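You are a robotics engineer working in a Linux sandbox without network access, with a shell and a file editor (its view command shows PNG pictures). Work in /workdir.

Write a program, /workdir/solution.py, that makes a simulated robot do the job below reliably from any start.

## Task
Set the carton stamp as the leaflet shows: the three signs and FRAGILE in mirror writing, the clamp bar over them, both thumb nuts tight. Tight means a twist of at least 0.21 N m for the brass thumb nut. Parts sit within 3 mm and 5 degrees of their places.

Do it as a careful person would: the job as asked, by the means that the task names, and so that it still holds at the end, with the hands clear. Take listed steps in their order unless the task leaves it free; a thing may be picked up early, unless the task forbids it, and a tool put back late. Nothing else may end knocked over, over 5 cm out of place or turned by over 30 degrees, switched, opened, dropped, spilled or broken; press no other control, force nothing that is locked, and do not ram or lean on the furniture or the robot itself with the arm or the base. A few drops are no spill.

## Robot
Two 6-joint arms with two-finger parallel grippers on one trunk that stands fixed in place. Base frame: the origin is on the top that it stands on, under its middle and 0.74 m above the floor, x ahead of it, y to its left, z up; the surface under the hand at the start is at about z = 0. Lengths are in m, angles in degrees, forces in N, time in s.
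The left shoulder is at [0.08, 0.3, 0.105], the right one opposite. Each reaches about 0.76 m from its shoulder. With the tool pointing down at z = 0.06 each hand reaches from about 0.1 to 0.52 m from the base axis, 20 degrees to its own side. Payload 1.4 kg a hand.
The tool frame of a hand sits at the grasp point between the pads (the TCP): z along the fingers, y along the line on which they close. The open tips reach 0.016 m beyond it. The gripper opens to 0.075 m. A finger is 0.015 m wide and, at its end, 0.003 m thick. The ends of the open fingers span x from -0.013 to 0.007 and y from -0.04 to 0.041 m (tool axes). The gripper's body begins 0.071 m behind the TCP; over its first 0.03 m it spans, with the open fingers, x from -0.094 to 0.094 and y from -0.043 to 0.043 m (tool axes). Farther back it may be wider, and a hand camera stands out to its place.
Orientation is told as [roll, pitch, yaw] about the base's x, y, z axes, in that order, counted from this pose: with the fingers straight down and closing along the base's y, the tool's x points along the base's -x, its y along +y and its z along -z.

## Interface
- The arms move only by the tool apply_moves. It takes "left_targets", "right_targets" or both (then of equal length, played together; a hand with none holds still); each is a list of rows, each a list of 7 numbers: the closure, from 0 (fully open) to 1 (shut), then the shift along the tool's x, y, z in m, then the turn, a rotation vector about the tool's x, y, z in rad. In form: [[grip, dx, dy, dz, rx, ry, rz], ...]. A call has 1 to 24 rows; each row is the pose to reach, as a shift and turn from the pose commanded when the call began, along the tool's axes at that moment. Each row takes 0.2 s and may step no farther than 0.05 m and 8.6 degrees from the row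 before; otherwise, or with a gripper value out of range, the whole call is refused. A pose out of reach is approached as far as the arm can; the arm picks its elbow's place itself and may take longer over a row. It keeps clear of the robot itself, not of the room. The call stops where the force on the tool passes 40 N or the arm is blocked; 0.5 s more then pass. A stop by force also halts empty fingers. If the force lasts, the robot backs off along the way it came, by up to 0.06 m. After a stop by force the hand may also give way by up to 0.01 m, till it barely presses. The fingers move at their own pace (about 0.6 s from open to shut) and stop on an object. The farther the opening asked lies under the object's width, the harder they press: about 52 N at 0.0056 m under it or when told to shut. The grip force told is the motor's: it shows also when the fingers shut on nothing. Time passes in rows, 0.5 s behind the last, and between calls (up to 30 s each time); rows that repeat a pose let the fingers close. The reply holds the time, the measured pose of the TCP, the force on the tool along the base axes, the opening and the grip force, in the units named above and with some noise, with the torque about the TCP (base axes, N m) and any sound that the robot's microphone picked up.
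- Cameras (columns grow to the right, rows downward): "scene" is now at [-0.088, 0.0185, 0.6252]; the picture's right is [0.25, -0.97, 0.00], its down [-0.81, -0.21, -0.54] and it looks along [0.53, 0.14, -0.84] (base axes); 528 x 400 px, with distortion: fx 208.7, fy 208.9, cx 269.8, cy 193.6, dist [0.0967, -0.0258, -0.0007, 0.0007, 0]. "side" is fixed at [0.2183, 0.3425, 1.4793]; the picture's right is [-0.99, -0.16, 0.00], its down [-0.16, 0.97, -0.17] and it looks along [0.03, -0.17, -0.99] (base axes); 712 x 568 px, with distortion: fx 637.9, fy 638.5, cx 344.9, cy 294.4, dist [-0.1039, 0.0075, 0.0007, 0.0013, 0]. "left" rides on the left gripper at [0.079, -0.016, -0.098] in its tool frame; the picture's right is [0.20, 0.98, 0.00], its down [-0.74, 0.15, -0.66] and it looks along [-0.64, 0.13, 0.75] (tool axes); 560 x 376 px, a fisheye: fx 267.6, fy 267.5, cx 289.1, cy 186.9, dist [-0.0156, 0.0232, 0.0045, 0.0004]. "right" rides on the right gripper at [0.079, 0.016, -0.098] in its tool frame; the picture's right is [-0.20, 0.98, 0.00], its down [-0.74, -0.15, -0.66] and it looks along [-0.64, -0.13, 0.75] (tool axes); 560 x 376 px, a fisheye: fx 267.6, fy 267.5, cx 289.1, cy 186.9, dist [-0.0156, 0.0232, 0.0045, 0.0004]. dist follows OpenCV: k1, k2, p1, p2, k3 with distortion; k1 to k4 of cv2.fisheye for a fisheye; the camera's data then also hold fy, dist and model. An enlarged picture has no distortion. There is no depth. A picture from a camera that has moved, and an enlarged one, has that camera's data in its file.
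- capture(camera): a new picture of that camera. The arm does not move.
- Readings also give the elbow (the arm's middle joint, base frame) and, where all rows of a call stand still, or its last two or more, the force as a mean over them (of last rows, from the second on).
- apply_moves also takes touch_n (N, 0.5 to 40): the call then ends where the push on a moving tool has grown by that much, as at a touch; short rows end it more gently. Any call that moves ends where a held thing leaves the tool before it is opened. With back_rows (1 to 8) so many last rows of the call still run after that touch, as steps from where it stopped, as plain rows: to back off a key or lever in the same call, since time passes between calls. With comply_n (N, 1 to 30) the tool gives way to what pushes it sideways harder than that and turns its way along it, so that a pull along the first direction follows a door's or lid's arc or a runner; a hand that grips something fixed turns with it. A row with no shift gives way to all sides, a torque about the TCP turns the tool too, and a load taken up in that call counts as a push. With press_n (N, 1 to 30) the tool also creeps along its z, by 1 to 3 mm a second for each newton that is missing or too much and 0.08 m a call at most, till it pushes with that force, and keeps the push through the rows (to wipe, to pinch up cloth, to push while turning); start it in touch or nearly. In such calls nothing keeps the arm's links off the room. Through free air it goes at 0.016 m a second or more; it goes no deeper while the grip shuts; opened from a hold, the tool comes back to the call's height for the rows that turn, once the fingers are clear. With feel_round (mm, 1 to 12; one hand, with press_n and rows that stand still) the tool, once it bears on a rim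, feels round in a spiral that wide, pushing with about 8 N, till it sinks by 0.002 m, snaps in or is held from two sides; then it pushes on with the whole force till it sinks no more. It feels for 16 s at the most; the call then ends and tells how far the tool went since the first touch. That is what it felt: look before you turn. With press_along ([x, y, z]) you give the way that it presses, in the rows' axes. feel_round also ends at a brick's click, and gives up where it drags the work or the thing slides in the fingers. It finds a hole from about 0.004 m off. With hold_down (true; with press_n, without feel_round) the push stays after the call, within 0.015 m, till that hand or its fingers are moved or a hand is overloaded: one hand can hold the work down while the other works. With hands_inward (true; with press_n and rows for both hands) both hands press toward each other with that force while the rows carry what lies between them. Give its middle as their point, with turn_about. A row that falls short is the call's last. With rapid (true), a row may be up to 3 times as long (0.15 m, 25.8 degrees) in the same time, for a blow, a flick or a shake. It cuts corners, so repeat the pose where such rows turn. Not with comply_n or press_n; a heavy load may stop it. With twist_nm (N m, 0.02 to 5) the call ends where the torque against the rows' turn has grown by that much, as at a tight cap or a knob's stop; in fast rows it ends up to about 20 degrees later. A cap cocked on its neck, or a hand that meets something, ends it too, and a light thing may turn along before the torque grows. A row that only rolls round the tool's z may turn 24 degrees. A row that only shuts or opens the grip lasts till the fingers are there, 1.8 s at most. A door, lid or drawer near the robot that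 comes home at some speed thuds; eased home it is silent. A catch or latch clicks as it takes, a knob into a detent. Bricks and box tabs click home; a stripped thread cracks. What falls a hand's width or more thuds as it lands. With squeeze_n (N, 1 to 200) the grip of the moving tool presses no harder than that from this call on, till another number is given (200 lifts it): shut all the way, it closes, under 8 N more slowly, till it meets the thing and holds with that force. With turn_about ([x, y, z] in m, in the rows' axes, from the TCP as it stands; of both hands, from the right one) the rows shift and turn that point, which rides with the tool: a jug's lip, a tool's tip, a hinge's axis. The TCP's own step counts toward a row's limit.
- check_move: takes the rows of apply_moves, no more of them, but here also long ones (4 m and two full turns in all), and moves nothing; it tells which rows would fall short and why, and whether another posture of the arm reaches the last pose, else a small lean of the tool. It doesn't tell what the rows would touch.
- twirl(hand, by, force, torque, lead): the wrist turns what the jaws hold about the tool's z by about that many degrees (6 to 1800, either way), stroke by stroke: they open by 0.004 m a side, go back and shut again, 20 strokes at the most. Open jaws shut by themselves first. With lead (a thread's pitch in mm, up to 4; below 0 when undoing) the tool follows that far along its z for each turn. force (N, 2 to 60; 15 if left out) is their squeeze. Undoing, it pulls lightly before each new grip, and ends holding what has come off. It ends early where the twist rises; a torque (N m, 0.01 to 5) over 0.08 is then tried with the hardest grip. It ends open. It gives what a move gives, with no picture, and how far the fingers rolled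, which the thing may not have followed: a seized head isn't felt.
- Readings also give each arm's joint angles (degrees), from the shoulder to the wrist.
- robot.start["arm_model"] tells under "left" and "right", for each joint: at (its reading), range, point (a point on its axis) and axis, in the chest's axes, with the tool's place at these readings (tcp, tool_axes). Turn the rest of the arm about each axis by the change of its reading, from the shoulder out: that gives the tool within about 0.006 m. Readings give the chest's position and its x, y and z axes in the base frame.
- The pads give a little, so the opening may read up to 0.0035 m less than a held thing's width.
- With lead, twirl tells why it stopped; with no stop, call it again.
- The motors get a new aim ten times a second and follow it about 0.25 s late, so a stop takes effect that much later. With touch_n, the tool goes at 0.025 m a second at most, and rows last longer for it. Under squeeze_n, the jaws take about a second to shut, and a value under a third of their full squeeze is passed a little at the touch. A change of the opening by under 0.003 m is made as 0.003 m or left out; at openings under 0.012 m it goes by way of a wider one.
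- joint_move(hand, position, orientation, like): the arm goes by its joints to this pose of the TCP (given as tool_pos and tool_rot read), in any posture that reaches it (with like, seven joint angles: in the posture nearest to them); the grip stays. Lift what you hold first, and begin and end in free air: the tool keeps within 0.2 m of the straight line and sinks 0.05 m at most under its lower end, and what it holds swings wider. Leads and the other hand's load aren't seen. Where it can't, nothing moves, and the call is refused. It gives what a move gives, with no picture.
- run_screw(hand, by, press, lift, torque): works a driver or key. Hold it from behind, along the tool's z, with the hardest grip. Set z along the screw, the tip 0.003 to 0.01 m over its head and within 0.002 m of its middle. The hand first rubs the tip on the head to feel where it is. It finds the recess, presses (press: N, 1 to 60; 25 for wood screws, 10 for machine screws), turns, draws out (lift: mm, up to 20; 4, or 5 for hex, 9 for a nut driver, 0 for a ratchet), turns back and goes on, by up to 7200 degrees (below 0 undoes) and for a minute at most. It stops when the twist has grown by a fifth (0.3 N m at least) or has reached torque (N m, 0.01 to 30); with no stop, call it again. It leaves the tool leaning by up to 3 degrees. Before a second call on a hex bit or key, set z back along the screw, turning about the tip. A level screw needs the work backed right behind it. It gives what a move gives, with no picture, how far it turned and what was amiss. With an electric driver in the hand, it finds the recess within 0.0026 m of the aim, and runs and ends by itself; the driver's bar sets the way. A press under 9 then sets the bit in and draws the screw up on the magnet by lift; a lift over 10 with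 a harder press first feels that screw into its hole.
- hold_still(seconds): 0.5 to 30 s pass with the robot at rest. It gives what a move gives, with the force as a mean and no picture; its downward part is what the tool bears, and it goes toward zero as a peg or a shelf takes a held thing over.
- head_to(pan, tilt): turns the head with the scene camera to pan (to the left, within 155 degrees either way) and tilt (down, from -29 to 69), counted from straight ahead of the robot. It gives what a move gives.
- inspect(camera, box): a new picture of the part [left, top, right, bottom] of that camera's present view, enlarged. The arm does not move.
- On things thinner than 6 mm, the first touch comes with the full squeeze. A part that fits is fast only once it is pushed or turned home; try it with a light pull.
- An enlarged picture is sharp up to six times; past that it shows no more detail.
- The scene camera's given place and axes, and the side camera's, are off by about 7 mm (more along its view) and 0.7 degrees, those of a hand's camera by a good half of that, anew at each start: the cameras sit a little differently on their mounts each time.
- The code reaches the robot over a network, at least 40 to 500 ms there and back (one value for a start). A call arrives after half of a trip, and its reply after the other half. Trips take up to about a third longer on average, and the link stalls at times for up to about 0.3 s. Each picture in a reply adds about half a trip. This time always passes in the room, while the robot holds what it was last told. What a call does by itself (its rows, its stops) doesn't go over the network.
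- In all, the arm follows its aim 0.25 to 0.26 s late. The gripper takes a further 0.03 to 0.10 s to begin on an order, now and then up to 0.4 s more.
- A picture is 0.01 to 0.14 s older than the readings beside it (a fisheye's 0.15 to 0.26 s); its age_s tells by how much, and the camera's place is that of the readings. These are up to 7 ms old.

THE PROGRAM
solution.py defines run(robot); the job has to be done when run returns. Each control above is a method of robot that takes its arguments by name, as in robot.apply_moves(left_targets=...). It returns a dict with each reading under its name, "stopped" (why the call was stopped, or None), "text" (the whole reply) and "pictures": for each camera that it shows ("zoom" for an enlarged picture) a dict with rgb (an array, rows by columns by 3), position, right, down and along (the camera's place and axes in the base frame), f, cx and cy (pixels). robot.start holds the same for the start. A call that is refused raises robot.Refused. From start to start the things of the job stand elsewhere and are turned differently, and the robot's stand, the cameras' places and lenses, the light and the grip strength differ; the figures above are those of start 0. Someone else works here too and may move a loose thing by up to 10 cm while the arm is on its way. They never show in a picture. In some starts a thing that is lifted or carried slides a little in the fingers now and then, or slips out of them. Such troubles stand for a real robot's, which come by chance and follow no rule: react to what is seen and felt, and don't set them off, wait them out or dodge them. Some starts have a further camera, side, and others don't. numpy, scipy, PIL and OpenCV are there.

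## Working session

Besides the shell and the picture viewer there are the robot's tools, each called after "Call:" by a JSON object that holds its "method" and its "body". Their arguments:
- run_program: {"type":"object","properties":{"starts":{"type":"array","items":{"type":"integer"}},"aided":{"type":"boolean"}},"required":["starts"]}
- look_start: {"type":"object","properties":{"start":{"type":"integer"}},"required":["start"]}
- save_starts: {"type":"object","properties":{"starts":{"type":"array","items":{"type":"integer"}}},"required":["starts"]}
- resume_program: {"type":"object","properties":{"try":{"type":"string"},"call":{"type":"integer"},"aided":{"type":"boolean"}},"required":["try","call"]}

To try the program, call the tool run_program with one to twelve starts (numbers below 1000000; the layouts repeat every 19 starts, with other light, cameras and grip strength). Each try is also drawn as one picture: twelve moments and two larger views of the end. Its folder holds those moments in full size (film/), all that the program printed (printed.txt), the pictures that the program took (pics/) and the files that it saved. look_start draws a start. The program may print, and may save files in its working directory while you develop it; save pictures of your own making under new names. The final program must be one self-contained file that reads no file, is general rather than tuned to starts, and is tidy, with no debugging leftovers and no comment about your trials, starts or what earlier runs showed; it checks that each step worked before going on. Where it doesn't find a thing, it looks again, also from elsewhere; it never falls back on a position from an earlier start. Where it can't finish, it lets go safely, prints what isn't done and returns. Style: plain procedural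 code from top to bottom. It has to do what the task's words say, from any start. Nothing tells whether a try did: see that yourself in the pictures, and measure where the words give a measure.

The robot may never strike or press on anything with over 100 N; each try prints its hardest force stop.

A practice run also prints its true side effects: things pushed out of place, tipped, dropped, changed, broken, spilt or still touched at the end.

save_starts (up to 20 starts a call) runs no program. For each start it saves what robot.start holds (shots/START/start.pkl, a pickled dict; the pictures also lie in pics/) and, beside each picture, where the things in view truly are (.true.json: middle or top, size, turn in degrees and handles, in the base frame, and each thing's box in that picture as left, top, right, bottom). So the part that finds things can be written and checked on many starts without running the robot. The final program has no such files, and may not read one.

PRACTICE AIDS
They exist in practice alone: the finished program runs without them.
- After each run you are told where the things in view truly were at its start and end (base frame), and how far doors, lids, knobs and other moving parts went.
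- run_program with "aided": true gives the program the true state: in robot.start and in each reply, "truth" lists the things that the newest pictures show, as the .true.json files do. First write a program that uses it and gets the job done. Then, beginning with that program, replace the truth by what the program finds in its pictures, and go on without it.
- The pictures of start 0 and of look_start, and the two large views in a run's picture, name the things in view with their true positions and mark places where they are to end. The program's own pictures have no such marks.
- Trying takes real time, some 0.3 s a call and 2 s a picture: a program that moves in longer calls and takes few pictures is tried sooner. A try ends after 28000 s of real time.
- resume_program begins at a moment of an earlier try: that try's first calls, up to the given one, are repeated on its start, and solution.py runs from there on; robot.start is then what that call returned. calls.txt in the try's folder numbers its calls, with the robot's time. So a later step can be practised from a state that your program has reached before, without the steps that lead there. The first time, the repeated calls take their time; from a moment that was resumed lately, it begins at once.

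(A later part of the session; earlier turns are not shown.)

```bash
cd /workdir && cat src/pb_steps.py
```

```text
# ---------------------------------------------------------------- picking up and putting down


def filled(world):
    return [name for name in world["done"] if name in POCKETS]


def measure_held(arm):
    """Measures how the held part sits in the hand. Tells whether it was seen there."""
    name, held = arm["holds"], arm["held"]
    picture = shoot(arm) if name == "bar" else shoot(arm, place(held, part_middle(name)), 0.075)
    to_camera = inv(picture["in_tool"])
    covers = [place(to_camera, corners) for corners in hand_solids(arm["width"])]
    reaches = [8, 5, 3, 2, 2] if name == "bar" else [20, 12, 7, 4, 2.5, 2]

    def fit(x, z, pitch, reaches=reaches):
        slid = pose(TIPS + (x * MM, 0, z * MM), turn("y", pitch)) @ pose(-TIPS) @ held
        return fit_shape(picture, functools.partial(part_edges, name), to_camera @ slid,
                         [3 * MM, MM, 3 * MM, 2, 5, 2], reaches, covers, pivot=to_camera @ pose(TIPS))

    unmoved = fit(0, 0, 0, reaches[-3:])
    results = [fit(*slide) for slide in ((0, 0, 0), (1.5, -1.5, -1.5), (-1.5, 1.5, 1.5))]
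    if best_fit(results + [unmoved])["share"] < 0.5:
        results += [fit(*slide) for slide in itertools.product((-4, 0, 4), (-4, 0, 4, 8), (-12, 0, 12))]
    result = best_fit(results) if merit(best_fit(results)) > 1.08 * merit(unmoved) else unmoved
    seen = picture["in_tool"] @ result["pose"]
    print("held", name, round(result["share"], 2), np.r_[(seen - held)[:3, 3] * 1e3, np.degrees(to_vector(seen @ inv(held))[3:])].round(1))  # DEV
    if result["share"] > 0.35:
        arm["held"] = seen
    return result["share"] > 0.35


def still_holds(arm):
    return arm["width"] > arm["grasp"]["width"] - 4 * MM


def held_pose(arm):
    return where(arm) @ arm["held"]


def let_go(arm):
    """Opens the fingers just enough and lifts them clear."""
    arm["holds"] = None
    set_grip(arm, max(arm["opening"], arm["grasp"]["opening"]))
    rise(arm, max(0.055 - place(aimed(arm), TIPS)[2], 0.03))


def carry_height(name, frame):
    """How far a part at frame is lifted to be carried; one that leans swings lower as it turns."""
    return CARRY_Z - lowest(name, frame) + (0.015 if tilt_of(frame) > 7 else 0)


def come_down(world, arm, target):
    """Lowers the open fingers round a part, again if they come to rest well off. Gives their miss."""
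    correction = np.zeros(3)
    for last in (False, False, True):
        approach(world, arm, pose(correction) @ target, 0.045)
        miss = place(where(arm), TIPS) - place(target, TIPS)
        print("grasp", (miss * 1e3).round(1))  # DEV
        if last or abs(miss).max() < 2.2 * MM or miss[2] > 4 * MM:
            return miss
        correction -= np.clip(0.7 * miss, -2.5 * MM, 2.5 * MM)
        rise(arm, 0.045)


def pick(world, name, grasp):
    """Looks at a part, takes it and lifts it. Tells whether the hand now holds it."""
    arm, planned = grasp["arm"], settled(world, world["parts"][name])
    take_turn(world, arm)
    roomy = robot_clearance(world, place(planned @ grasp["tool"], hand_points(FULL_OPENING))) > 0.025
    set_grip(arm, min(grasp["opening"] + 0.02 * roomy, FULL_OPENING))
    arrived = approach(world, arm, raised(planned @ grasp["tool"], 0.055))
    if not look_for(world, arm, name, planned) or not arrived:
        arm["failures"].append(planned @ grasp["tool"])
        return False
    frame = nearest_alike(name, world["parts"][name], planned)
    moved = to_vector(inv(planned) @ frame)
    if (norm(moved[:3]) > 0.025 or np.degrees(norm(moved[3:])) > 16 or np.degrees(norm(moved[3:5])) > 9
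            or grasp_cost(world, grasp, frame, obstacles(world, name)) == np.inf):
        arm["failures"].append(raised(planned @ grasp["tool"], 0.04))
        return False
    target = frame @ grasp["tool"]
    arm["opening"], arm["grasp"] = grasp["opening"], grasp
    if norm(come_down(world, arm, target)) < 4 * MM:
        arm["holds"], arm["held"] = name, inv(where(arm)) @ frame
        arm["held"][1, 3] = inv(grasp["tool"])[1, 3]
        set_grip(arm, 0)
    print("width", arm["width"])  # DEV
    if arm["holds"] and -3.5 * MM < arm["width"] - grasp["width"] < 1.5 * MM:
        rise(arm, carry_height(name, frame) + 4 * MM)
        if still_holds(arm):
            measure_held(arm)
            return True
        print("LOST after lift", arm["width"], arm["reply"]["stopped"])  # DEV
        lose(world, name, frame)
    arm["failures"].append(target)
    let_go(arm)
    return False


def carry_over(world, arm, goal):
    """Brings the held part over goal. Tells whether it is still held."""
    for _ in range(3):
        arrived = approach(world, arm, raised(goal, carry_height(arm["holds"], goal)) @ inv(arm["held"]))
        if arrived or not still_holds(arm):
            break
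    return still_holds(arm) and measure_held(arm)


def put_down(world, arm, spot=None):
    """Puts the held part on the bare table, at spot if that is free."""
    name = arm["holds"]
    for _ in range(3):
        if spot is None and still_holds(arm):
            finals = final_grasps(world, name, obstacles(world, name))
            spot = best_detour(world, name, held_pose(arm), [(0, arm["grasp"])], finals)[2]
        if spot is None or not carry_over(world, arm, spot) and not still_holds(arm):
            break
        scan(world, shoot(arm), spot[:2, 3], (0.1, 0.1))
        target, height = spot @ inv(arm["held"]), carry_height(name, spot)
        boxes = obstacles(world, name)
        if (clearance(place(spot, box_corners(*part_box(name))), boxes) > 6 * MM
                and clearance(place(target, hand_points(arm["grasp"]["opening"])), boxes) > MM):
            approach(world, arm, raised(target, -2 * MM), height)
            if lowest(name, held_pose(arm)) < 5 * MM:
                break
            rise(arm, height)
        arm["failures"].append(target)
        spot = None
    frame = held_pose(arm)
    if still_holds(arm) and tilt_of(frame) < 12:
        world["parts"][name] = flattened(frame)
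    else:
        print("LOST or tipped", name, arm["width"], round(tilt_of(frame)))  # DEV
        lose(world, name, frame)
    let_go(arm)


# ---------------------------------------------------------------- setting the parts

# Twists in N m as the motors tell them; their friction adds up to 0.15 to the nut's own.
WANTED_TWIST, LEAST_TWIST = 0.5, 0.38


def look_at_chase(world, arm):
    """The chase's pose as this arm sees it from where it is, or None."""
    picture = shoot(arm)
    to_camera = inv(picture["eye"])
    covers = [place(inv(world["chase"]) @ world["parts"][name], corners)
              for name in world["done"] if name not in POCKETS for corners in part_solids(name)]
    shape = functools.partial(chase_edges, filled=filled(world), covers=covers)
    result = fit_shape(picture, shape, to_camera @ world["chase"], [2 * MM, 2 * MM, MM, 0.25, 0.25, 0.5],
                       [6, 4, 3, 2, 2], picture["covers"], pivot=to_camera @ flat_pose(*where(arm)[:2, 3]))
    seen = picture["eye"] @ result["pose"]
    print("chase", round(result["share"], 2), round(result["met"]), (to_vector(inv(world["chase"]) @ seen) * [1e3, 1e3, 1e3, 57.3, 57.3, 57.3]).round(2))  # DEV
    return seen if result["share"] > 0.4 else None


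def fitting_points(name):
    """The points of a part's sole that have to meet their places."""
    if name in POCKETS:
        return np.array([block_size(name) * (1, 1, 0), block_size(name) * (-1, -1, 0)])
    return STUDS * (0, 1, 0) if name == "bar" else np.zeros((1, 3))


def misses(arm, goal):
    points = fitting_points(arm["holds"])
    return place(held_pose(arm), points) - place(goal, points)


def line_up(world, arm, goal, height, drop):
    """Lets the held part down to height above goal until it comes to rest within a hair of the line."""
    aim = raised(goal, height)
    for attempt in range(5):
        approach(world, arm, aim @ inv(arm["held"]), drop)
        miss = misses(arm, raised(goal, height))
        print("  line", (miss * 1e3).round(1).tolist())  # DEV
        if not still_holds(arm) or norm(miss[:, :2], axis=1).max() < (0.7 + 0.1 * attempt) * MM:
            break
        aim = aim @ from_vector(-0.4 * to_vector(inv(raised(goal, height)) @ held_pose(arm)))
        if attempt < 4:
            rise(arm, drop)
    return aim


def seating_error(arm, tool):
    """How far off a seated part seemed to be when this hand set others, turned much as at tool."""
    weights = [0.3 + 0.7 * max(other[:3, 0] @ tool[:3, 0], 0) ** 2 for other, _ in arm["seatings"]]
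    return sum(weight * miss for weight, (_, miss) in zip(weights, arm["seatings"])) / (0.4 + sum(weights))


def insert(world, arm, goal):
    """Lowers the held part into its pocket or onto its studs. Tells whether it went down."""
    name = arm["holds"]
    rim = PLATE_Z if name in POCKETS else STUD_Z
    seat = raised(goal, NUT_START_Z - goal[2, 3]) if name in NUTS else goal
    for attempt in range(10):
        if not carry_over(world, arm, goal):
            return False
        fingers = place(seat @ inv(arm["held"]), hand_points(arm["width"]))
        if clearance(fingers, obstacles(world, name)) < 0.3 * MM:
            print("TOO CLOSE", name)  # DEV
            return False
        chase = look_at_chase(world, arm)
        if chase is None:
            world["chase_unseen"] = True
            return False
        target = chase @ inv(world["chase"]) @ seat
        nudge = turn("z", 137 * attempt)[:2, 0] * min(attempt * 0.5, 1) * MM
        nudge += seating_error(arm, target @ inv(arm["held"]))
        print("  nudge", (nudge * 1e3).round(1))  # DEV
        height = rim + 3.5 * MM - seat[2, 3]
        aim = line_up(world, arm, flat_pose(*nudge) @ target, height, 0.025)
        tool = aim @ inv(arm["held"])
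        play(arm, sinking(arm, tool, raised(tool, -height - 3 * MM), 3 * MM))
        print("  sunk", (misses(arm, target) * 1e3).round(1).tolist(), arm["reply"][arm["name"] + "_force"], arm["reply"]["stopped"])  # DEV
        if not still_holds(arm):
            return False
        if name in NUTS:
            measure_held(arm)
        miss = misses(arm, target)
        if miss[:, 2].max() < 2.5 * MM:
            arm["seatings"].append((where(arm), np.clip(miss[:, :2].mean(0), -1.5 * MM, 1.5 * MM)))
            return True
        rise(arm, CARRY_Z - seat[2, 3])
    return False


def look_at_nut(arm, name, guess):
    """The pose of a nut on its stud below the hand, or None."""
    picture = shoot(arm, place(inv(where(arm)) @ guess, (0, 0, NUT_Z / 2)), 0.08)
    result = best_fit(fit_part(picture, name, guess @ flat_pose(0, 0, yaw), 2 * MM, 10) for yaw in (0, 15))
    print("  nut", round(result["share"], 2), (result["pose"][:3, 3] * 1e3).round(1), round(tilt_of(result["pose"]), 1))  # DEV
    return result["pose"] if result["share"] > 0.4 else None


def grip_nut(world, arm, name, nut):
    """Comes down round a nut on its stud, the wrist wound back, and takes hold. Gives its pose, or None."""
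    arm["grasp"], correction = make_grasp(arm, name, 0, 0, 0), np.zeros(3)
    for _ in range(5):
        target = stroke_pose(arm, flat_pose(*nut[:2, 3], 0, max(nut[2, 3] - MM, NUT_SEAT_Z + 2 * MM)), STROKE / 2)
        approach(world, arm, pose(correction) @ target, 0.02)
        seen = look_at_nut(arm, name, nut)
        if seen is not None:
            tips = place(where(arm), TIPS)
            miss = tips - place(target, TIPS) - (seen - nut)[:3, 3] * (1, 1, 0)
            print("  grip", (miss * 1e3).round(1))  # DEV
            if norm(miss[:2]) < 2.5 * MM and abs(miss[2]) < 2.5 * MM:
                set_grip(arm, 0)
                if still_holds(arm) and norm(place(where(arm), TIPS) - tips) < 5 * MM:
                    return seen
                print("SQUEEZED", arm["width"])  # DEV
            nut, correction = seen, correction - np.clip(0.6 * miss, -2 * MM, 2 * MM)
        release_nut(arm)
    return None


def release_nut(arm):
    arm["holds"] = None
    set_grip(arm, 2 * NUT_RADIUS + 16 * MM)
    rise(arm, 0.018)


def stroke(arm, step):
    """Turns the held nut on by a stroke, step degrees a row. Tells whether it ran freely."""
    start = aimed(arm)
    waypoints = [joints_for(arm, start @ pose(rotation=turn("z", angle))) for angle in np.linspace(0, STROKE, 19)]
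    return play(arm, paced(arm, waypoints, least=round(STROKE / step)), twist_nm=0.25)


def wrench(arm):
    """Turns the held nut on in small steps. Tells whether it withstood a tight nut's twist."""
    start, most = aimed(arm), 0.0
    for angle in np.arange(2, 37, 2):
        play(arm, [joints_for(arm, start @ pose(rotation=turn("z", angle)))] * 3)
        most = max(most, arm["reply"][arm["name"] + "_torque"][2])
        if most > WANTED_TWIST:
            break
    print("wrench", angle, most)  # DEV
    play(arm, [joint_angles(arm, arm["read"])] * 2)
    return most > LEAST_TWIST


def screw_down(world, arm, name, nut):
    """Runs a nut down its stud stroke by stroke. Tells whether it is home and tight."""
    stiff = False
    if arm["holds"]:
        stroke(arm, 8)
    for _ in range(40):
        release_nut(arm)
        nut = grip_nut(world, arm, name, nut)
        if nut is None:
            return False
        low = nut[2, 3] < NUT_SEAT_Z + 2.5 * MM
        if stiff and low and wrench(arm):
            release_nut(arm)
            return look_at_nut(arm, name, nut) is not None
        stiff = not (stiff and low) and not stroke(arm, 4 if low else 8)
    release_nut(arm)
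    return False


def is_set(world, arm, name, seat):
    """Looks whether a block or the bar lies in its seat."""
    chase = look_at_chase(dict(world, done={*world["done"], name}, parts={**world["parts"], name: seat}), arm)
    seat = seat if chase is None else chase @ inv(world["chase"]) @ seat
    if name == "bar":
        picture = shoot(arm)
        picture["covers"] += solids_near(world, picture, seat[:2, 3], skip=name)
        result = fit_part(picture, name, seat, 1.5 * MM, 3)
    else:
        result = measure_upright(world, arm, name, seat, 1.5 * MM)
    off = place(result["pose"], fitting_points(name)) - place(seat, fitting_points(name))
    sight = place(seat, fitting_points(name)) - (where(arm) @ mount(arm))[:3, 3]
    across = norm(np.cross(off, unit(sight)), axis=1).max()
    print("is_set", name, round(result["share"], 2), round(across * 1e3, 1), (off * 1e3).round(1).tolist())  # DEV
    return result["share"] > 0.3 and across < 2.5 * MM and abs(off).max() < 5.5 * MM


def seat_under(world, name):
    """The seat in which a part already lies, or on whose stud a nut already sits, or None."""
    frame, points = world["parts"][name], fitting_points(name)
    for seat in seats_of(world, name):
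        off = place(frame, points) - place(seat, points)
        low = off[:, 2].max() < (12 if name in NUTS else 3) * MM
        if low and abs(off[:, :2]).max() < 4 * MM and tilt_of(frame) < 12:
            return seat
    return None


def bring(world, name):
    """Moves a part once, to its place or to a spot for a new grasp. Gives the arm if it got to its place."""
    grasp, goal = plan_move(world, name)
    if grasp is None:
        print("NO PLAN", name, world["parts"][name][:3, 3], tilt_of(world["parts"][name]))  # DEV
        lose(world, name, world["parts"][name])
        return None
    arm = grasp["arm"]
    print("PLAN", name, arm["reply"]["clock"], arm["name"], grasp["yaw"], grasp["lean"], goal[:3, 3].round(3))  # DEV
    if not pick(world, name, grasp):
        return None
    if not on_chase(world, goal[:2, 3]):
        put_down(world, arm, goal)
    elif not insert(world, arm, goal):
        put_down(world, arm)
    else:
        world["parts"][name] = held_pose(arm) if name in NUTS else goal
        if name not in NUTS:
            let_go(arm)
        return arm
    return None


def set_part(world, name):
    """Finds a part and sets it in its place. Tells whether it was seen there in the end."""
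    for _ in range(16):
        if world.pop("chase_unseen", False):
            follow_chase(world)
        if name not in world["parts"] and not search(world, name):
            return False
        arm = bring(world, name) if seat_under(world, name) is None else hover_over(world, world["parts"][name][:2, 3])
        if arm is None:
            continue
        frame = world["parts"][name]
        seat = min(seats_of(world, name), key=lambda seat: norm(seat - frame, axis=0) @ (0.01, 0.01, 0, 1))
        if screw_down(world, arm, name, frame) if name in NUTS else is_set(world, arm, name, seat):
            world["parts"][name] = seat
            return True
        print("NOT SET", name)  # DEV
        lose(world, name, frame)
    return False


def review(world):
    """Looks at every block again before the bar covers it, and strikes off those that are not set."""
    doubtful = filled(world)
    for yaw in (0, 70):
        arm = hover_over(world, world["chase"][:2, 3], yaw)
        doubtful = [name for name in doubtful if not is_set(world, arm, name, world["parts"][name])]
        if not doubtful:
            return
    print("REVIEW", doubtful)  # DEV
    for name in doubtful:
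        world["done"].remove(name)
        lose(world, name, world["parts"][name])
```

```bash
cd /workdir && cat src/p4_models.py; sed -n 95,213p src/p2_math.py
```

```text
# ---------------------------------------------------------------- the parts' edges


def block_size(name):
    """Half the length and width of the block's foot, and half the length of its top."""
    return np.array((22, 20, 18) if name in SIGNS else (15, 11, 11)) * MM


def glyph_loops(name):
    return [np.array([(up, -right) for right, up in loop]) * MM for loop in GLYPHS[name]]


def glyph_covers(name, points):
    """Which points of the block's xy plane lie on the glyph."""
    inside = np.zeros(len(points), bool)
    x, y = points[:, :1], points[:, 1:2]
    for loop in glyph_loops(name):
        (x0, y0), (x1, y1) = loop.T, np.roll(loop, -1, 0).T
        crossing = ((y0 > y) != (y1 > y)) & (x < x0 + (y - y0) * (x1 - x0) / (y1 - y0 + 1e-12))
        inside ^= crossing.sum(1) % 2 == 1
    return inside


def behind_glyph(name, points, eye):
    covered = np.zeros(len(points), bool)
    for z in np.linspace(FACE_Z, GLYPH_Z, 4) if eye[2] > GLYPH_Z else ():
        share = (z - points[:, 2:]) / (eye[2] - points[:, 2:])
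        covered |= glyph_covers(name, points + share * (eye - points))
    return covered


def block_solids(name, swell=0.0):
    """The block's foot and its top."""
    half_x, half_y, top_x = block_size(name) + swell
    return [box_corners((-half_x, -half_y, -swell), (half_x, half_y, SHOULDER_Z + swell)),
            box_corners((-top_x, -half_y, SHOULDER_Z - 2 * MM), (top_x, half_y, FACE_Z + swell))]


def block_edges(name, eye, body=1.0):
    """The outline of the raised glyph and, with the weight body, the edges of the wood."""
    half_x, half_y, top_x = block_size(name)
    step = 1.5 * MM if name in SIGNS else 1.0 * MM
    found = []
    for loop in glyph_loops(name):
        for start, end in zip(loop, np.roll(loop, -1, 0)):
            outward = unit(np.array([end[1] - start[1], start[0] - end[0], 0]))
            z = FACE_Z if (eye[:2] - start) @ outward[:2] > 0 else GLYPH_Z
            found.append(line_edges((*start, z), (*end, z), outward, LESS_RED, step, 0.25 * MM))
    edges = np.vstack(found)
    edges = edges[~behind_glyph(name, edges[:, :3] + 0.5 * MM * edges[:, 6:9], eye) & (eye[2] > GLYPH_Z)]
    if not body:
        return edges
    foot = box_edges((half_x, half_y), 0, SHOULDER_Z, FOOT_ROUND, eye, LESS_YELLOW, step, eye[2] < FACE_Z, body)
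    top = box_edges((top_x, half_y), 0, FACE_Z, 0.3 * MM, eye, LESS_YELLOW, step, True, body)
    foot_solid, top_solid = block_solids(name, 0.3 * MM)
    wood = np.vstack([foot[~hidden(foot[:, :3], eye, [top_solid])], top[~hidden(top[:, :3], eye, [foot_solid])]])
    return np.vstack([edges, wood[~behind_glyph(name, wood[:, :3], eye)]])


def prism(radius, low, high, count, centre=(0, 0, 0)):
    angles = (np.arange(count) + 0.5) * 2 * np.pi / count
    return centre + np.array([(radius * np.cos(a), radius * np.sin(a), z)
                              for a in angles for z in (low, high)])


def part_box(name):
    """The lowest and the highest corner of the box round a part."""
    if name in GLYPHS:
        half, height = block_size(name)[:2], GLYPH_Z
    else:
        half, height = {"bar": (BAR_HALF, BAR_Z), "chase": (CHASE_HALF, PLATE_Z)}.get(
            name, (np.full(2, NUT_RADIUS), NUT_Z))
    return np.r_[-half, 0], np.r_[half, height]


def part_solids(name):
    """Convex solids that together cover a part, the lowest first."""
    if name in NUTS:
        return [prism(NUT_RADIUS, 0, NUT_Z, 12)]
    if name in GLYPHS:
        outline = np.vstack(glyph_loops(name))
        return block_solids(name) + [box_corners((*outline.min(0), FACE_Z), (*outline.max(0), GLYPH_Z))]
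    knob = [prism(KNOB_RADIUS, BAR_Z, KNOB_Z, 12)] if name == "bar" else []
    return [box_corners(*part_box(name))] + knob


def part_middle(name):
    return np.mean(part_box(name), 0)


@functools.cache
def part_corners(name):
    return np.vstack(part_solids(name))


def lowest(name, frame):
    """The height of a part's lowest point."""
    return place(frame, part_corners(name))[:, 2].min()


def nearest_alike(name, frame, other):
    """Of the poses in which a part looks the same as at frame, the one that is turned most like other."""
    period = 30 if name in NUTS else 180 if name in ("I", "bar") or tilt_of(frame) > 60 else 360
    flips = [pose(), pose((0, 0, NUT_Z), turn("x", 180))][:1 + (name in NUTS)]
    return max((frame @ flip @ flat_pose(0, 0, yaw) for flip in flips for yaw in range(0, 360, period)),
               key=lambda each: (each * other)[:3, :3].sum())


def nut_edges(eye):
    outline = outline_edges(prism(NUT_RADIUS, 0, NUT_Z, 12), eye, LESS_YELLOW, MM, 0.3 * MM)
    holes = [circle_edges((0, 0, z), 4.3 * MM, ANY, 24) for z in (0, NUT_Z) if (eye[2] - z) * (z - MM) > 0]
    return np.vstack([outline, *holes])


def bar_edges(eye):
    knob = prism(KNOB_RADIUS, BAR_Z, KNOB_Z - 0.5 * MM, 24)
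    flat = box_edges(BAR_HALF, 0, BAR_Z, 0, eye, ANY, 4 * MM, True, 0.6)
    holes = [circle_edges((0, y, BAR_Z), 4.75 * MM, ANY, 24) for y in STUDS[:, 1]]
    return np.vstack([flat[~hidden(flat[:, :3], eye, [knob])], *holes,
                      outline_edges(knob, eye, BRIGHTER, MM)])


def chase_edges(eye, filled=(), covers=()):
    """The rims of the empty pockets, the plate's edges and the glyphs that are set."""
    top = np.array([0, 0, PLATE_Z])
    found = [rectangle_edges(top, *CHASE_HALF, ANY, 4 * MM, 8 * MM, 0.6)]
    solids = [prism(5 * MM, PLATE_Z, STUD_Z, 6, stud) for stud in STUDS] + list(covers)
    for name, pocket in POCKETS.items():
        half_x, half_y, top_x = block_size(name)
        if name in filled:
            glyph = moved_edges(pocket, block_edges(name, place(inv(pocket), eye), 0))[::2]
            glyph[:, 12] = 0.4
            found.append(glyph)
            solids.append(place(pocket, box_corners((-top_x - MM, -half_y - MM, 0),
                                                    (top_x + MM, half_y + MM, FACE_Z - 0.1 * MM))))
        else:
            found.append(rectangle_edges(np.r_[pocket[:2, 3], PLATE_Z], half_x + 0.25 * MM,
                                         half_y + 0.25 * MM, BRIGHTER, 3 * MM, 1.5 * MM))
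    edges = np.vstack(found)
    return edges[~hidden(edges[:, :3], eye, solids)]


def part_edges(name, eye):
    if name in GLYPHS:
        return block_edges(name, eye)
    return bar_edges(eye) if name == "bar" else nut_edges(eye)


def finger_corners(opening, sections, swell=0.0):
    """Both fingers in the tool frame, from sections (z, least x, greatest x, thickness) in mm."""
    corners = np.array([(x, y, z + swell) for z, low, high, thickness in sections
                        for x in (low - swell, high + swell) for y in (0.3 - swell, thickness + swell)])
    return [(corners * MM + (0, opening / 2, 0)) * (1, sign, 1) for sign in (1, -1)]


def fingertip_edges(opening, eye):
    edges = np.vstack([outline_edges(corners, eye, BRIGHTER, 0.7 * MM, 0.3 * MM)
                       for corners in finger_corners(opening, FINGER[:2])])
    return edges[edges[:, 2] > -7 * MM]


def hand_solids(opening):
    """What the hand hides from its own camera, in the tool frame."""
    body = box_corners((-0.1, -0.09, -0.1), (0.022, 0.09, -0.056))
    return (finger_corners(opening, FINGER[:2], 0.7) + finger_corners(opening, FINGER[1:], 1.5) + [body])


def sample(image, pixels):
    pixels = np.clip(pixels, -10, 10000).astype(np.float32)
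    return cv2.remap(image, pixels[..., 0], pixels[..., 1], cv2.INTER_LINEAR,
                     borderMode=cv2.BORDER_REPLICATE)


# ---------------------------------------------------------------- fitting shapes to edges
# An edge point is a row: place (3), tangent (3), outward direction (3), the mix of red, green
# and blue that grows outward across the edge (3; zeros for any change), and a weight.

ANY = (0, 0, 0)
BRIGHTER = (0.2, 0.4, 0.4)
LESS_RED = (-0.3, 1.0, 0.0)
LESS_YELLOW = (-1.2, 0.0, 1.4)


def line_edges(start, end, outward, colour, step, trim=0.0, weight=1.0):
    start, end = np.array(start, float), np.array(end, float)
    length = norm(end - start)
    count = max(round((length - 2 * trim) / step), 1)
    along = trim + (np.arange(count) + 0.5) / count * (length - 2 * trim)
    tangent = (end - start) / length
    rest = np.r_[tangent, outward, colour, weight]
    return np.c_[start + along[:, None] * tangent, np.tile(rest, (count, 1))]


def rectangle_edges(centre, half_x, half_y, colour, step, trim, weight=1.0):
    x, y = np.array([half_x, 0, 0]), np.array([0, half_y, 0])
    return np.vstack([line_edges(centre + out - side, centre + out + side, unit(out), colour, step,
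                                 trim, weight) for out, side in ((x, y), (-x, y), (y, x), (-y, x))])


def circle_edges(centre, radius, colour, count, weight=1.0):
    angles = np.arange(count) * 2 * np.pi / count
    outward = np.c_[np.cos(angles), np.sin(angles), 0 * angles]
    tangent = np.c_[-outward[:, 1], outward[:, 0], 0 * angles]
    rest = np.tile(np.r_[colour, weight], (count, 1))
    return np.c_[centre + radius * outward, tangent, outward, rest]


def box_edges(half, low, high, rounding, eye, colour, step, creases=False, weight=1.0):
    """The outline of a box with rounded edges as seen from eye, on request with its creases."""
    middle = np.array([0, 0, (low + high) / 2])
    core = np.r_[half, (high - low) / 2] - rounding
    found = []
    for a, b, c in ((0, 1, 2), (1, 0, 2), (2, 0, 1)):
        for sign_b, sign_c in itertools.product((-1, 1), repeat=2):
            tangent, face_b, face_c = np.eye(3)[a], np.eye(3)[b] * sign_b, np.eye(3)[c] * sign_c
            centre = middle + face_b * core[b] + face_c * core[c]
            facing = [(eye - centre) @ face > 0 for face in (face_b, face_c)]
            if facing[0] != facing[1]:
                bulge = unit(np.cross(tangent, eye - centre))
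                bulge *= np.sign(bulge @ (face_b + face_c))
                outward, mix = bulge, colour
            elif facing[0] and creases:
                bulge, outward, mix = unit(face_b + face_c), face_b - face_c, ANY
            else:
                continue
            centre = centre + bulge * rounding
            found.append(line_edges(centre - tangent * core[a], centre + tangent * core[a], outward,
                                    mix, step, 0.5 * MM, weight))
    return np.vstack(found)


def outline_edges(corners, eye, colour, step, trim=0.0, weight=1.0):
    """The outline of a convex solid as seen from eye."""
    hull = ConvexHull(corners)
    facing = hull.equations @ np.r_[eye, 1] > 0
    found = [np.zeros((0, 13))]
    for face, side in zip(*np.nonzero(facing[:, None] & ~facing[hull.neighbors])):
        start, end = corners[np.delete(hull.simplices[face], side)]
        outward = unit(np.cross(end - start, eye - start))
        outward *= np.sign(outward @ (start - corners.mean(0)))
        found.append(line_edges(start, end, outward, colour, step, trim, weight))
    return np.vstack(found)


def moved_edges(frame, edges):
    rotation = frame[:3, :3].T
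    return np.c_[place(frame, edges[:, :3]), edges[:, 3:6] @ rotation, edges[:, 6:9] @ rotation,
                 edges[:, 9:]]


def box_corners(low, high):
    return np.array(list(itertools.product(*zip(low, high))), float)


def hidden(points, eye, solids):
    """Which points lie behind or in one of the convex solids, each given by its corners."""
    behind = np.zeros(len(points), bool)
    for corners in solids:
        planes = ConvexHull(corners).equations
        start = points @ planes[:, :3].T + planes[:, 3]
        rate = (eye - points) @ planes[:, :3].T
        meet = -start / np.where(abs(rate) < 1e-12, 1e-12, rate)
        enter = np.where(rate < 0, meet, 0).max(1)
        leave = np.where(rate >= 0, meet, 1).min(1)
        behind |= np.maximum(enter, 0) < np.minimum(leave, 1)
    return behind


def edge_pixels(picture, edges):
    """Pixels, tangents and outward normals of edges that are given in the camera's frame."""
    pixels = project(picture, edges[:, :3])
    tangents = unit(project(picture, edges[:, :3] + 1e-4 * edges[:, 3:6]) - pixels)
    outward = project(picture, edges[:, :3] + 1e-4 * edges[:, 6:9]) - pixels
    normals = np.c_[tangents[:, 1], -tangents[:, 0]]
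    normals[(normals * outward).sum(1) < 0] *= -1
    return pixels, tangents, normals


def edge_strength(change, level, colour):
    """Relative change of colour per pixel, of the kind that each edge point expects."""
    wanted = (change * colour).sum(-1)
    return np.where(colour.any(-1), wanted, norm(change, axis=-1) * 0.58) / (level + 12)
```

```bash
cd /workdir && cat src/pa_grasp.py src/p5_arm.py
```

```text
# ---------------------------------------------------------------- choosing grasps
# A grasp holds the arm, the tool's pose in the part's frame, the part's width between the
# fingers, the opening on the way down, a cost, and the pose in which it puts the part down.

LEANS = [(pitch, roll) for pitch in (0, -10, -20, -29, 12, 24) for roll in (0, -11, 11)]
STROKE = 180


def grip_width(name, yaw):
    if name in GLYPHS:
        return 2 * block_size(name)[2 if yaw % 180 else 1]
    return 2 * KNOB_RADIUS if name == "bar" else 2 * NUT_RADIUS * np.cos(np.radians(15))


def make_grasp(arm, name, yaw, pitch, roll, aside=0.0):
    """A grasp from above with the hand turned and leaning; aside moves the part along the fingers' width."""
    if name in GLYPHS:
        depth, middle = 13.5 * MM, aside - 3.5 * MM
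    else:
        depth, middle = (BAR_Z + 2 * MM, -2 * MM) if name == "bar" else (2.5 * MM, 0.0)
    width = grip_width(name, yaw)
    opening = round(width + (10 + abs(roll) / 4) * MM, 4)
    tool = hand_pose((0, 0, 0), yaw, pitch, roll)
    x, y, _ = place(tool, (middle, 0, 8 * MM))
    tool[:3, 3] = -x, -y, depth - place(tool, hand_points(opening))[:, 2].min()
    return dict(arm=arm, tool=tool, width=width, opening=opening, rest=pose(),
                yaw=yaw, lean=np.hypot(pitch, roll),  # DEV
                cost=abs(pitch) / 20 + max(pitch, 0) / 10 + abs(roll) / 3 + abs(aside) / 0.01)


def all_grasps(world, name, final=False):
    """Every way to hold a part or, with final, those in which it can be set in its place."""
    yaws = range(0, 360, 90 if name in GLYPHS else 30)
    leans, asides = LEANS, (0,)
    if final and name in NUTS:
        leans = LEANS[:1]
    elif final:
        yaws = (0, 180) if name == "bar" else yaws if name in SIGNS else (90, 270)
        leans = [(pitch, roll) for pitch, roll in LEANS if not roll]
        asides = (0,) if name in (*SIGNS, "bar") else (-2.5 * MM, 0, 2 * MM)
    return [make_grasp(arm, name, yaw, *lean, aside)
            for arm, yaw, lean, aside in itertools.product(world["arms"], yaws, leans, asides)]


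def clears_table(tool, opening):
    points = hand_points(opening)
    return (place(tool, points)[:, 2] - 0.05 * norm(points - TIPS, axis=1)).min() > 0


def righting(name, tool, across, opening):
    """The cost and the pose of putting a held part down, turned about across as nearly upright as can be."""
    steepest = 45 if name in NUTS else 28
    angles = np.arange(-180, 180, 6)
    rotations = Rotation.from_rotvec(np.outer(angles, across), degrees=True).as_matrix()
    leans = np.degrees(np.arccos(-rotations[:, 2] @ tool[:3, 2] * 0.999))
    tilts = abs(wrap(angles, 180 if name in NUTS else 360))
    costs = leans / 25 + np.where(tilts <= steepest, tilts / 10, 10 + abs(tilts - 95) / 5)
    for k in sorted(np.flatnonzero((leans < 46) & ((tilts <= steepest) | (tilts > 80))), key=costs.__getitem__):
        rest = pose(rotation=rotations[k]) @ pose(-part_middle(name))
        rest = raised(rest, -lowest(name, rest))
        if clears_table(raised(rest, -2 * MM) @ tool, opening):
            return costs[k], rest
    return np.inf, pose()


def fallen_grasps(world, name, frame):
    """The ways to take a part that does not stand upright, best first; the fingers close across its own z."""
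    found = []
    for yaw, pitch, roll, depth in itertools.product(range(0, 360, 90 if name in GLYPHS else 30),
                                                     (0, -18, 18, -35, 35), (0, -14, 14), (7 * MM, 3 * MM, -MM)):
        x, _, z = turn("z", -yaw) @ frame[2, :3]
        height = {"bar": KNOB_Z - 4 * MM}.get(name, NUT_Z / 2 if name in NUTS else 19 * MM if yaw % 180 else 15 * MM)
        tool = hand_pose((0, 0, height), yaw, math.degrees(math.atan2(x, z)) + pitch, roll) @ pose((0, 0, depth) - TIPS)
        slope = max(abs(math.degrees(math.asin(frame[2, :3] @ tool[:3, 1]))), abs(roll))
        width = grip_width(name, yaw)
        opening = round(width + (12 + 0.7 * slope) * MM, 4)
        own = part_boxes(name, pose())[:1] if name == "bar" or name in GLYPHS and yaw % 180 else []
        if (slope < 36 and opening < FULL_OPENING and clears_table(frame @ tool, opening)
                and clearance(place(tool, hand_points(width)), own) > 1.5 * MM):
            cost, rest = righting(name, tool, turn("z", yaw)[:, 1], opening)
            cost += abs(pitch) / 25 + abs(roll) / 4 + slope / 10 + (7 * MM - depth) / (4 * MM)
            found += [dict(arm=arm, tool=tool, width=width, opening=opening, rest=rest, cost=cost,
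                           yaw=(yaw, round(depth * 1e3), roll, round(tilt_of(rest))), lean=pitch,  # DEV
                           )
                      for arm in world["arms"]]
    return sorted(found, key=lambda grasp: grasp["cost"])


def part_boxes(name, frame):
    """Boxes (pose, lowest corner, highest corner) that cover a part."""
    return [(frame, corners.min(0), corners.max(0)) for corners in part_solids(name)]


def obstacles(world, skip):
    """Boxes round everything on the table but skip."""
    studs = [(world["chase"] @ pose(stud), np.array([-4, -4, 0]) * MM, np.array([4 * MM, 4 * MM, STUD_Z]))
             for stud in STUDS]
    return studs + [box for name, frame in {**world["parts"], "chase": world["chase"]}.items() if name != skip
                    for box in part_boxes(name, frame)]


def clearance(points, boxes):
    gaps = [1.0]
    for frame, low, high in boxes:
        local = (points - frame[:3, 3]) @ frame[:3, :3]
        gaps.append(norm(np.maximum(np.maximum(low - local, local - high), 0), axis=1).min())
    return min(gaps)


def robot_clearance(world, points):
    """The distance of points from the arms' stands, the ends of their plates and the head's pole."""
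    columns = [((0, 0), 0.035, 1.0)]
    for arm in world["arms"]:
        columns += [(shoulder(arm)[:2] + (0, y), radius, height)
                    for y, radius, height in ((0, 0.05, 0.11), (-0.085, 0.038, 0.01), (0.085, 0.038, 0.01))]
    return min(np.hypot(norm(points[:, :2] - centre, axis=1), np.maximum(points[:, 2] - height, 0)).min()
               - radius for centre, radius, height in columns)


def grasp_cost(world, grasp, frame, boxes):
    """How awkward it is to hold a part that lies at frame; infinite if it cannot be done."""
    arm, tool = grasp["arm"], frame @ grasp["tool"]
    if tool[1, 3] * arm["side"] < -0.24:
        return np.inf
    room = min(joint_room(arm, tool), joint_room(arm, raised(tool, CARRY_Z - frame[2, 3])))
    beyond = reach_back(tool, grasp["opening"]) - world["back"]
    if room < 3 or beyond > max(frame[0, 3] + 0.02 - world["back"], 0):
        return np.inf
    points = place(tool, hand_points(grasp["opening"]))
    boxes = [box for box in boxes if norm(box[0][:2, 3] - frame[:2, 3]) < norm(box[2]) + 0.1]
    gap = min(clearance(points, boxes), clearance(place(tool, hand_points(grasp["width"] - MM)), boxes))
    own_gap = robot_clearance(world, points)
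    if gap < 2 * MM or own_gap < -5 * MM:
        return np.inf
    failures = sum(4 * max(1 - norm(to_vector(inv(tool) @ failed) / np.repeat([0.05, 1], 3)), 0)
                   for failed in arm["failures"])
    return (max(12 - room, 0) / 6 + max(beyond, 0) / 0.02 + max(6 * MM - gap, 0) / (2 * MM) + failures
            + max(0.03 - own_gap, 0) / 0.01 + max(-0.1 - tool[1, 3] * arm["side"], 0) / 0.04)


def ranked(world, grasps, frame, boxes):
    """The grasps that work on a part at frame, best first, as (cost, grasp)."""
    costs = [(grasp["cost"] + grasp_cost(world, grasp, frame, boxes), grasp) for grasp in grasps]
    return sorted((entry for entry in costs if entry[0] < np.inf), key=cheapest)


def guard_cost(world, grasp, frame):
    """Close to its own body, asks the robot how much room the hand has round a part. Little room costs."""
    arm, tool = grasp["arm"], frame @ grasp["tool"]
    links = np.linspace(shoulder(arm), place(tool, WRIST), 12)[6:]
    if robot_clearance(world, np.vstack([place(tool, hand_points(grasp["opening"])), links])) > 0.07:
        return 0
    make_way(world, arm)
    if abs(arm["width"] - grasp["opening"]) > 5 * MM:
        set_grip(arm, grasp["opening"])
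    way = way_to(world, arm, raised(tool, CARRY_Z))
    way = [np.clip(way[k], JOINT_LOW + 1, JOINT_HIGH - 1) for k in np.int32(np.linspace(0, len(way) - 1, 14))]
    for room, cost in ((1 * MM, np.inf), (5 * MM, 9), (10 * MM, 4)):
        ring = [joints_for(arm, pose(turn("z", angle)[:, 0] * room + (0, 0, height)) @ tool)
                for height in (CARRY_Z, 0) for angle in range(0, 360, 72)]
        rows = rows_for(dict(arm, opening=grasp["opening"]), way + ring)
        if "every row is in reach" not in arm["robot"].check_move(**rows)["text"]:
            return cost
    return 0


def permitted(world, entries, frame, count):
    """The best count of sorted entries (cost, grasp, ...) once the guard's cost is added."""
    found = []
    for cost, grasp, *rest in entries:
        if cost >= (found[-1][0] if len(found) == count else np.inf):
            break
        cost += guard_cost(world, grasp, frame)
        if cost < np.inf:
            found = sorted(found + [(cost, grasp, *rest)], key=cheapest)[:count]
    return found


def free_spots(world, name, boxes):
    """Poses on the bare table at which a part can be put down for a new grasp."""
    low, high = part_box(name)
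    outline = np.array(list(itertools.product(np.linspace(low[0], high[0], 3),
                                              np.linspace(low[1], high[1], 15 if name == "bar" else 3), [0])))
    yaws = (-15, 0, 15, 165, 180, 195) if name == "bar" else range(0, 360, 30)
    spots = []
    for x, y in itertools.product(np.arange(0.16, world["back"], 0.03), np.arange(-0.48, 0.49, 0.04)):
        for yaw in yaws:
            spot = flat_pose(x, y, yaw)
            points = place(spot, outline)
            gap = min(clearance(points, boxes), robot_clearance(world, points) - 0.09)
            if gap > 0.012:
                spots.append((max(0.045 - gap, 0) / 0.01, spot))
            elif name != "bar":
                break
    return spots


def stroke_pose(arm, nut, yaw):
    """The tool's pose round a nut, turned by yaw from the middle of the wrist's range."""
    x, y, _ = nut[:3, 3] - shoulder(arm)
    grip = make_grasp(arm, NUTS[0], math.degrees(math.atan2(y, x)) + yaw, 0, 0)["tool"]
    return pose(nut[:3, 3]) @ grip


def seats_of(world, name):
    """The poses in which a part is in its place; a symmetric part has several."""
    if name in POCKETS:
        seats = [POCKETS[name] @ flat_pose(0, 0, yaw) for yaw in ((0, 180) if name == "I" else (0,))]
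    elif name == "bar":
        seats = [BAR_SEAT @ flat_pose(0, 0, yaw) for yaw in (0, 180)]
    else:
        taken = [place(inv(world["chase"]), world["parts"][nut][:3, 3]) for nut in NUTS if nut in world["done"]]
        seats = [pose(stud + (0, 0, NUT_SEAT_Z)) for stud in STUDS if all(norm(stud - each) > 0.05 for each in taken)]
    return [world["chase"] @ seat for seat in seats]


def goals_of(world, name, grasp):
    """The poses in which this grasp can leave a part in its place."""
    arm, seats = grasp["arm"], seats_of(world, name)
    if name not in NUTS:
        return seats
    return [stroke_pose(arm, seat, STROKE / 2) @ inv(grasp["tool"]) for seat in seats
            if all(joint_room(arm, stroke_pose(arm, seat, yaw * STROKE)) > 6 for yaw in (-0.5, 0, 0.5))]


def final_grasps(world, name, boxes):
    """The grasps that can set a part in its place, best first, as (cost, grasp, goal)."""
    finals = [(grasp["cost"] + grasp_cost(world, grasp, goal, boxes), grasp, goal)
              for grasp in all_grasps(world, name, True) for goal in goals_of(world, name, grasp)]
    return sorted((entry for entry in finals if entry[0] < np.inf), key=cheapest)


def best_detour(world, name, frame, firsts, finals, limit=np.inf):
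    """The best of firsts to take a part from frame to a free spot, as (cost, grasp, pose at the spot).

    A spot at which the part can be taken again, by one of finals if it is then upright, is much preferred.
    """
    boxes, best = obstacles(world, name), (limit, None, None)
    spots = free_spots(world, name, boxes) if firsts else []
    for first_cost, first in firsts:
        if tilt_of(first["rest"]) < 60 or name in NUTS:
            lying, nexts = pose(), [(cost, grasp) for cost, grasp, _ in finals[:8]]
        else:
            lying = first["rest"]
            nexts = [(grasp["cost"], grasp) for grasp in fallen_grasps(world, name, lying)[:6]]
        for cost, spot in spots:
            cost += first_cost + sum(norm((spot - each)[:2, 3]) for each in [frame] + [goal for *_, goal in finals[:1]])
            cost += grasp_cost(world, first, spot @ first["rest"], boxes) if cost < best[0] else 0
            onward = [next_cost + 2 * grasp_cost(world, grasp, spot @ lying, boxes)
                      for next_cost, grasp in nexts if cost + next_cost < best[0]]
            best = min(best, (cost + min(onward + [30]), first, spot @ first["rest"]), key=cheapest)
    return best


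def settled(world, frame):
    """A pose that is nearly level made quite level and, off the chase, put on the table."""
    if tilt_of(frame) > 7:
        return frame
    return raised(flattened(frame), frame[2, 3] * (on_chase(world, frame[:2, 3]) or frame[2, 3] > 8 * MM))


def plan_move(world, name):
    """The best grasp for a part and where to take it: to its place, or to a spot for a new grasp."""
    frame, boxes = settled(world, world["parts"][name]), obstacles(world, name)
    finals, upright = final_grasps(world, name, boxes), tilt_of(frame) < 1
    direct = sorted(((cost + grasp_cost(world, grasp, frame, boxes), grasp, goal)
                     for cost, grasp, goal in finals if upright), key=cheapest)
    best = min(permitted(world, direct, frame, 1), default=(np.inf, None, None))
    detour = 6 if name == "bar" else 3
    if best[0] > detour + 1:
        grasps = all_grasps(world, name) if upright else fallen_grasps(world, name, frame)
        firsts = permitted(world, ranked(world, grasps, frame, boxes), frame, 4)
        cost, *move = best_detour(world, name, frame, firsts, finals, best[0] - detour)
        best = best if move[0] is None else (cost, *move)
    return best[1:]
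# ---------------------------------------------------------------- the arms
# A "read" pose is one as the motors tell it and as the rows command it. All other poses are true
# ones, in a frame in which the table top is z = 0. Each arm's measured errors link the two.

DOWN = np.diag([-1.0, 1.0, -1.0])
WRIST = np.array([-0.044, 0, -0.1663])
LINKS = np.array([0.264, 0.25225, 0.074])
ELBOW_BEND = 13.76
JOINT_LOW = np.array([-148, -88, 2, -88, 2, -118])
JOINT_HIGH = np.array([173, 118, 175, 88, 178, 118])
# By friction a joint stays put within SLACK of its aim, and it ends a slow move LAG behind it.
SLACK = np.array([0.5, 1.3, 1.3, 0.9, 0.7, 0.85])
LAG = np.array([0.25, 0.65, 0.5, 0.47, 0.32, 0.35])
SINKING = np.array([1, 1, 1, -1, 1, 1])
FULL_OPENING = 0.075
# The expected size of an arm's errors: its stand (6), joint zeros (6), sag (3), camera mount (6).
ERROR_SIZES = np.r_[[10 * MM] * 3, np.radians([1, 1, 1.5]), [1, 1.5, 2, 2.5, 2.5, 2.5], [0.7, 0.7, 1],
                    [0.3 * MM, 0.3 * MM, 0.5 * MM], np.radians([0.3] * 3)]


def shoulder(arm):
    return np.array([0.06, 0.3 * arm["side"], 0.105])


def link_angles(joints):
    return np.radians(np.cumsum(joints[1:4]) - (0, ELBOW_BEND, 0))


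def tool_pose(arm, joints):
    side, angles = arm["side"], link_angles(joints)
    swing = turn("z", -side * joints[0])
    wrist = shoulder(arm) + swing @ (0.02 + LINKS @ np.sin(angles), 0, LINKS @ np.cos(angles))
    rotation = (swing @ turn("y", sum(joints[1:4]) - 180) @ turn("x", side * (joints[4] - 90))
                @ turn("z", side * joints[5]) @ DOWN)
    return pose(wrist - rotation @ WRIST, rotation)


def joint_angles(arm, tool):
    """The joint angles for a pose; one that is too far away gives an elbow beyond its limit."""
    side = arm["side"]
    x, y, z = place(tool, WRIST) - shoulder(arm)
    swing = math.degrees(math.atan2(y, x))
    hand = turn("z", -swing) @ tool[:3, :3] @ DOWN
    pitch = math.atan2(hand[0, 2], hand[2, 2])
    out, up = math.hypot(x, y) - 0.02 + LINKS[2] * math.sin(pitch), z + LINKS[2] * math.cos(pitch)
    cosine = (out * out + up * up - LINKS[0] ** 2 - LINKS[1] ** 2) / (2 * LINKS[0] * LINKS[1])
    bend = math.acos(max(cosine, -1)) if cosine < 1 else -1.0
    upper = math.atan2(out, up) - math.atan2(LINKS[1] * math.sin(bend), LINKS[0] + LINKS[1] * cosine)
    upper, elbow = math.degrees(upper), math.degrees(bend) + ELBOW_BEND
    return np.array([-side * swing, upper, elbow, math.degrees(pitch) + 180 - upper - elbow,
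                     90 - side * math.degrees(math.asin(hand[1, 2])),
                     side * math.degrees(math.atan2(hand[1, 0], hand[1, 1]))])


def joint_errors(errors, joints):
    upper, fore, hand = np.sin(link_angles(joints))
    return errors[6:12] + np.r_[0, errors[12:15] * (upper + 0.6 * fore, fore, hand), 0, 0]


def true_tool(arm, joints, errors=None):
    errors = arm["errors"] if errors is None else errors
    return from_vector(errors[:6]) @ tool_pose(arm, joints + joint_errors(errors, joints))


def joints_for(arm, tool):
    """The joint readings at which the tool truly has this pose."""
    joints = joint_angles(arm, arm["from_world"] @ tool)
    return joints - joint_errors(arm["errors"], joints - arm["errors"][6:12])


def joint_room(arm, tool):
    """How far the joints are from their limits, and the elbow from straight, in degrees."""
    joints = joints_for(arm, tool)
    return min((joints - JOINT_LOW).min(), (JOINT_HIGH - joints).min(), joints[2] - 30)


def take_reading(arm, reply):
    angles = reply[arm["name"] + "_tool_rot"]
    rotation = Rotation.from_euler("xyz", angles, degrees=True).as_matrix() @ DOWN
    arm["read"] = pose(reply[arm["name"] + "_tool_pos"], rotation)
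    arm["width"] = reply[arm["name"] + "_grip_width"]
    arm["reply"] = reply


def where(arm):
    """The true pose of the tool."""
    return true_tool(arm, joint_angles(arm, arm["read"]))


def aimed(arm):
    """The true pose that the tool is told to have."""
    return true_tool(arm, joint_angles(arm, arm["aim"]))


def rows_for(arm, path):
    back = inv(arm["aim"])
    closure = float(np.clip(1 - arm["opening"] / FULL_OPENING, 0, 1))
    steps = np.array([to_vector(back @ tool_pose(arm, joints)) for joints in path])
    for before, after in zip(steps[:, 3:], steps[1:, 3:]):
        if norm(after - before) > np.pi:
            after -= 2 * np.pi * unit(after)
    return {arm["name"] + "_targets": [[closure, *step] for step in steps.tolist()]}


def play(arm, path, **options):
    """Runs through a list of joint angles, one row each. Tells whether it got to the end."""
    for first in range(0, len(path), 24):
        rows = path[first:first + 24]
        try:
            reply = arm["robot"].apply_moves(**rows_for(arm, rows), **options)
        except arm["robot"].Refused:
            print("REFUSED rows")  # DEV
            arm["aim"], arm["adrift"] = arm["read"], True
            return False
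        take_reading(arm, reply)
        arm["aim"] = tool_pose(arm, rows[-1])
        if reply["stopped"] or "short" in reply["text"]:
            arm["aim"], arm["adrift"] = arm["read"], True
            return False
    return True


def set_aim(arm):
    """Makes the robot's commanded pose a known one again after a stop. Only in free air."""
    angles = Rotation.from_matrix(arm["aim"][:3, :3] @ DOWN).as_euler("xyz", degrees=True)
    posture = np.insert(joint_angles(arm, arm["aim"]), 2, 0)
    try:
        take_reading(arm, arm["robot"].joint_move(
            hand=arm["name"], position=arm["aim"][:3, 3].tolist(), orientation=angles.tolist(),
            like=posture.tolist()))
        arm["adrift"] = False
    except arm["robot"].Refused:
        arm["aim"] = arm["read"]


def paced(arm, waypoints, stride=0.035, least=1):
    """Rows through joint waypoints that begin and end gently; stride is the longest step."""
    waypoints = np.clip(waypoints, JOINT_LOW + 0.5, JOINT_HIGH - 0.5)
    waypoints = np.vstack([np.linspace(start, end, int(abs(end - start).max() / 4) + 2)
                           for start, end in zip(waypoints, waypoints[1:])])
    tools = [tool_pose(arm, joints) for joints in waypoints]
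    steps = [to_vector(inv(before) @ after) for before, after in zip(tools, tools[1:])]
    way = np.r_[0, np.cumsum([max(norm(step[:3]) / stride, np.degrees(norm(step[3:])) / 7.5, 1e-6)
                              for step in steps])]
    count = max(math.ceil(way[-1]) + 2, least)
    speeds = np.minimum(np.minimum(np.arange(1, count + 1), np.arange(count, 0, -1)) / 3, 1)
    while speeds.sum() < way[-1]:
        speeds = np.insert(speeds, len(speeds) // 2, 1)
    marks = np.cumsum(speeds) / speeds.sum() * way[-1]
    return list(np.array([np.interp(marks, way, column) for column in np.transpose(waypoints)]).T)


def straight(arm, start, end, count=5):
    """Joint waypoints along the straight line between two true poses."""
    step = to_vector(inv(start) @ end)
    return [joints_for(arm, start @ from_vector(step * share)) for share in np.linspace(0, 1, count)]


def set_grip(arm, opening, **options):
    arm["opening"] = opening
    return play(arm, [joint_angles(arm, arm["aim"])] * 2, **options)
```

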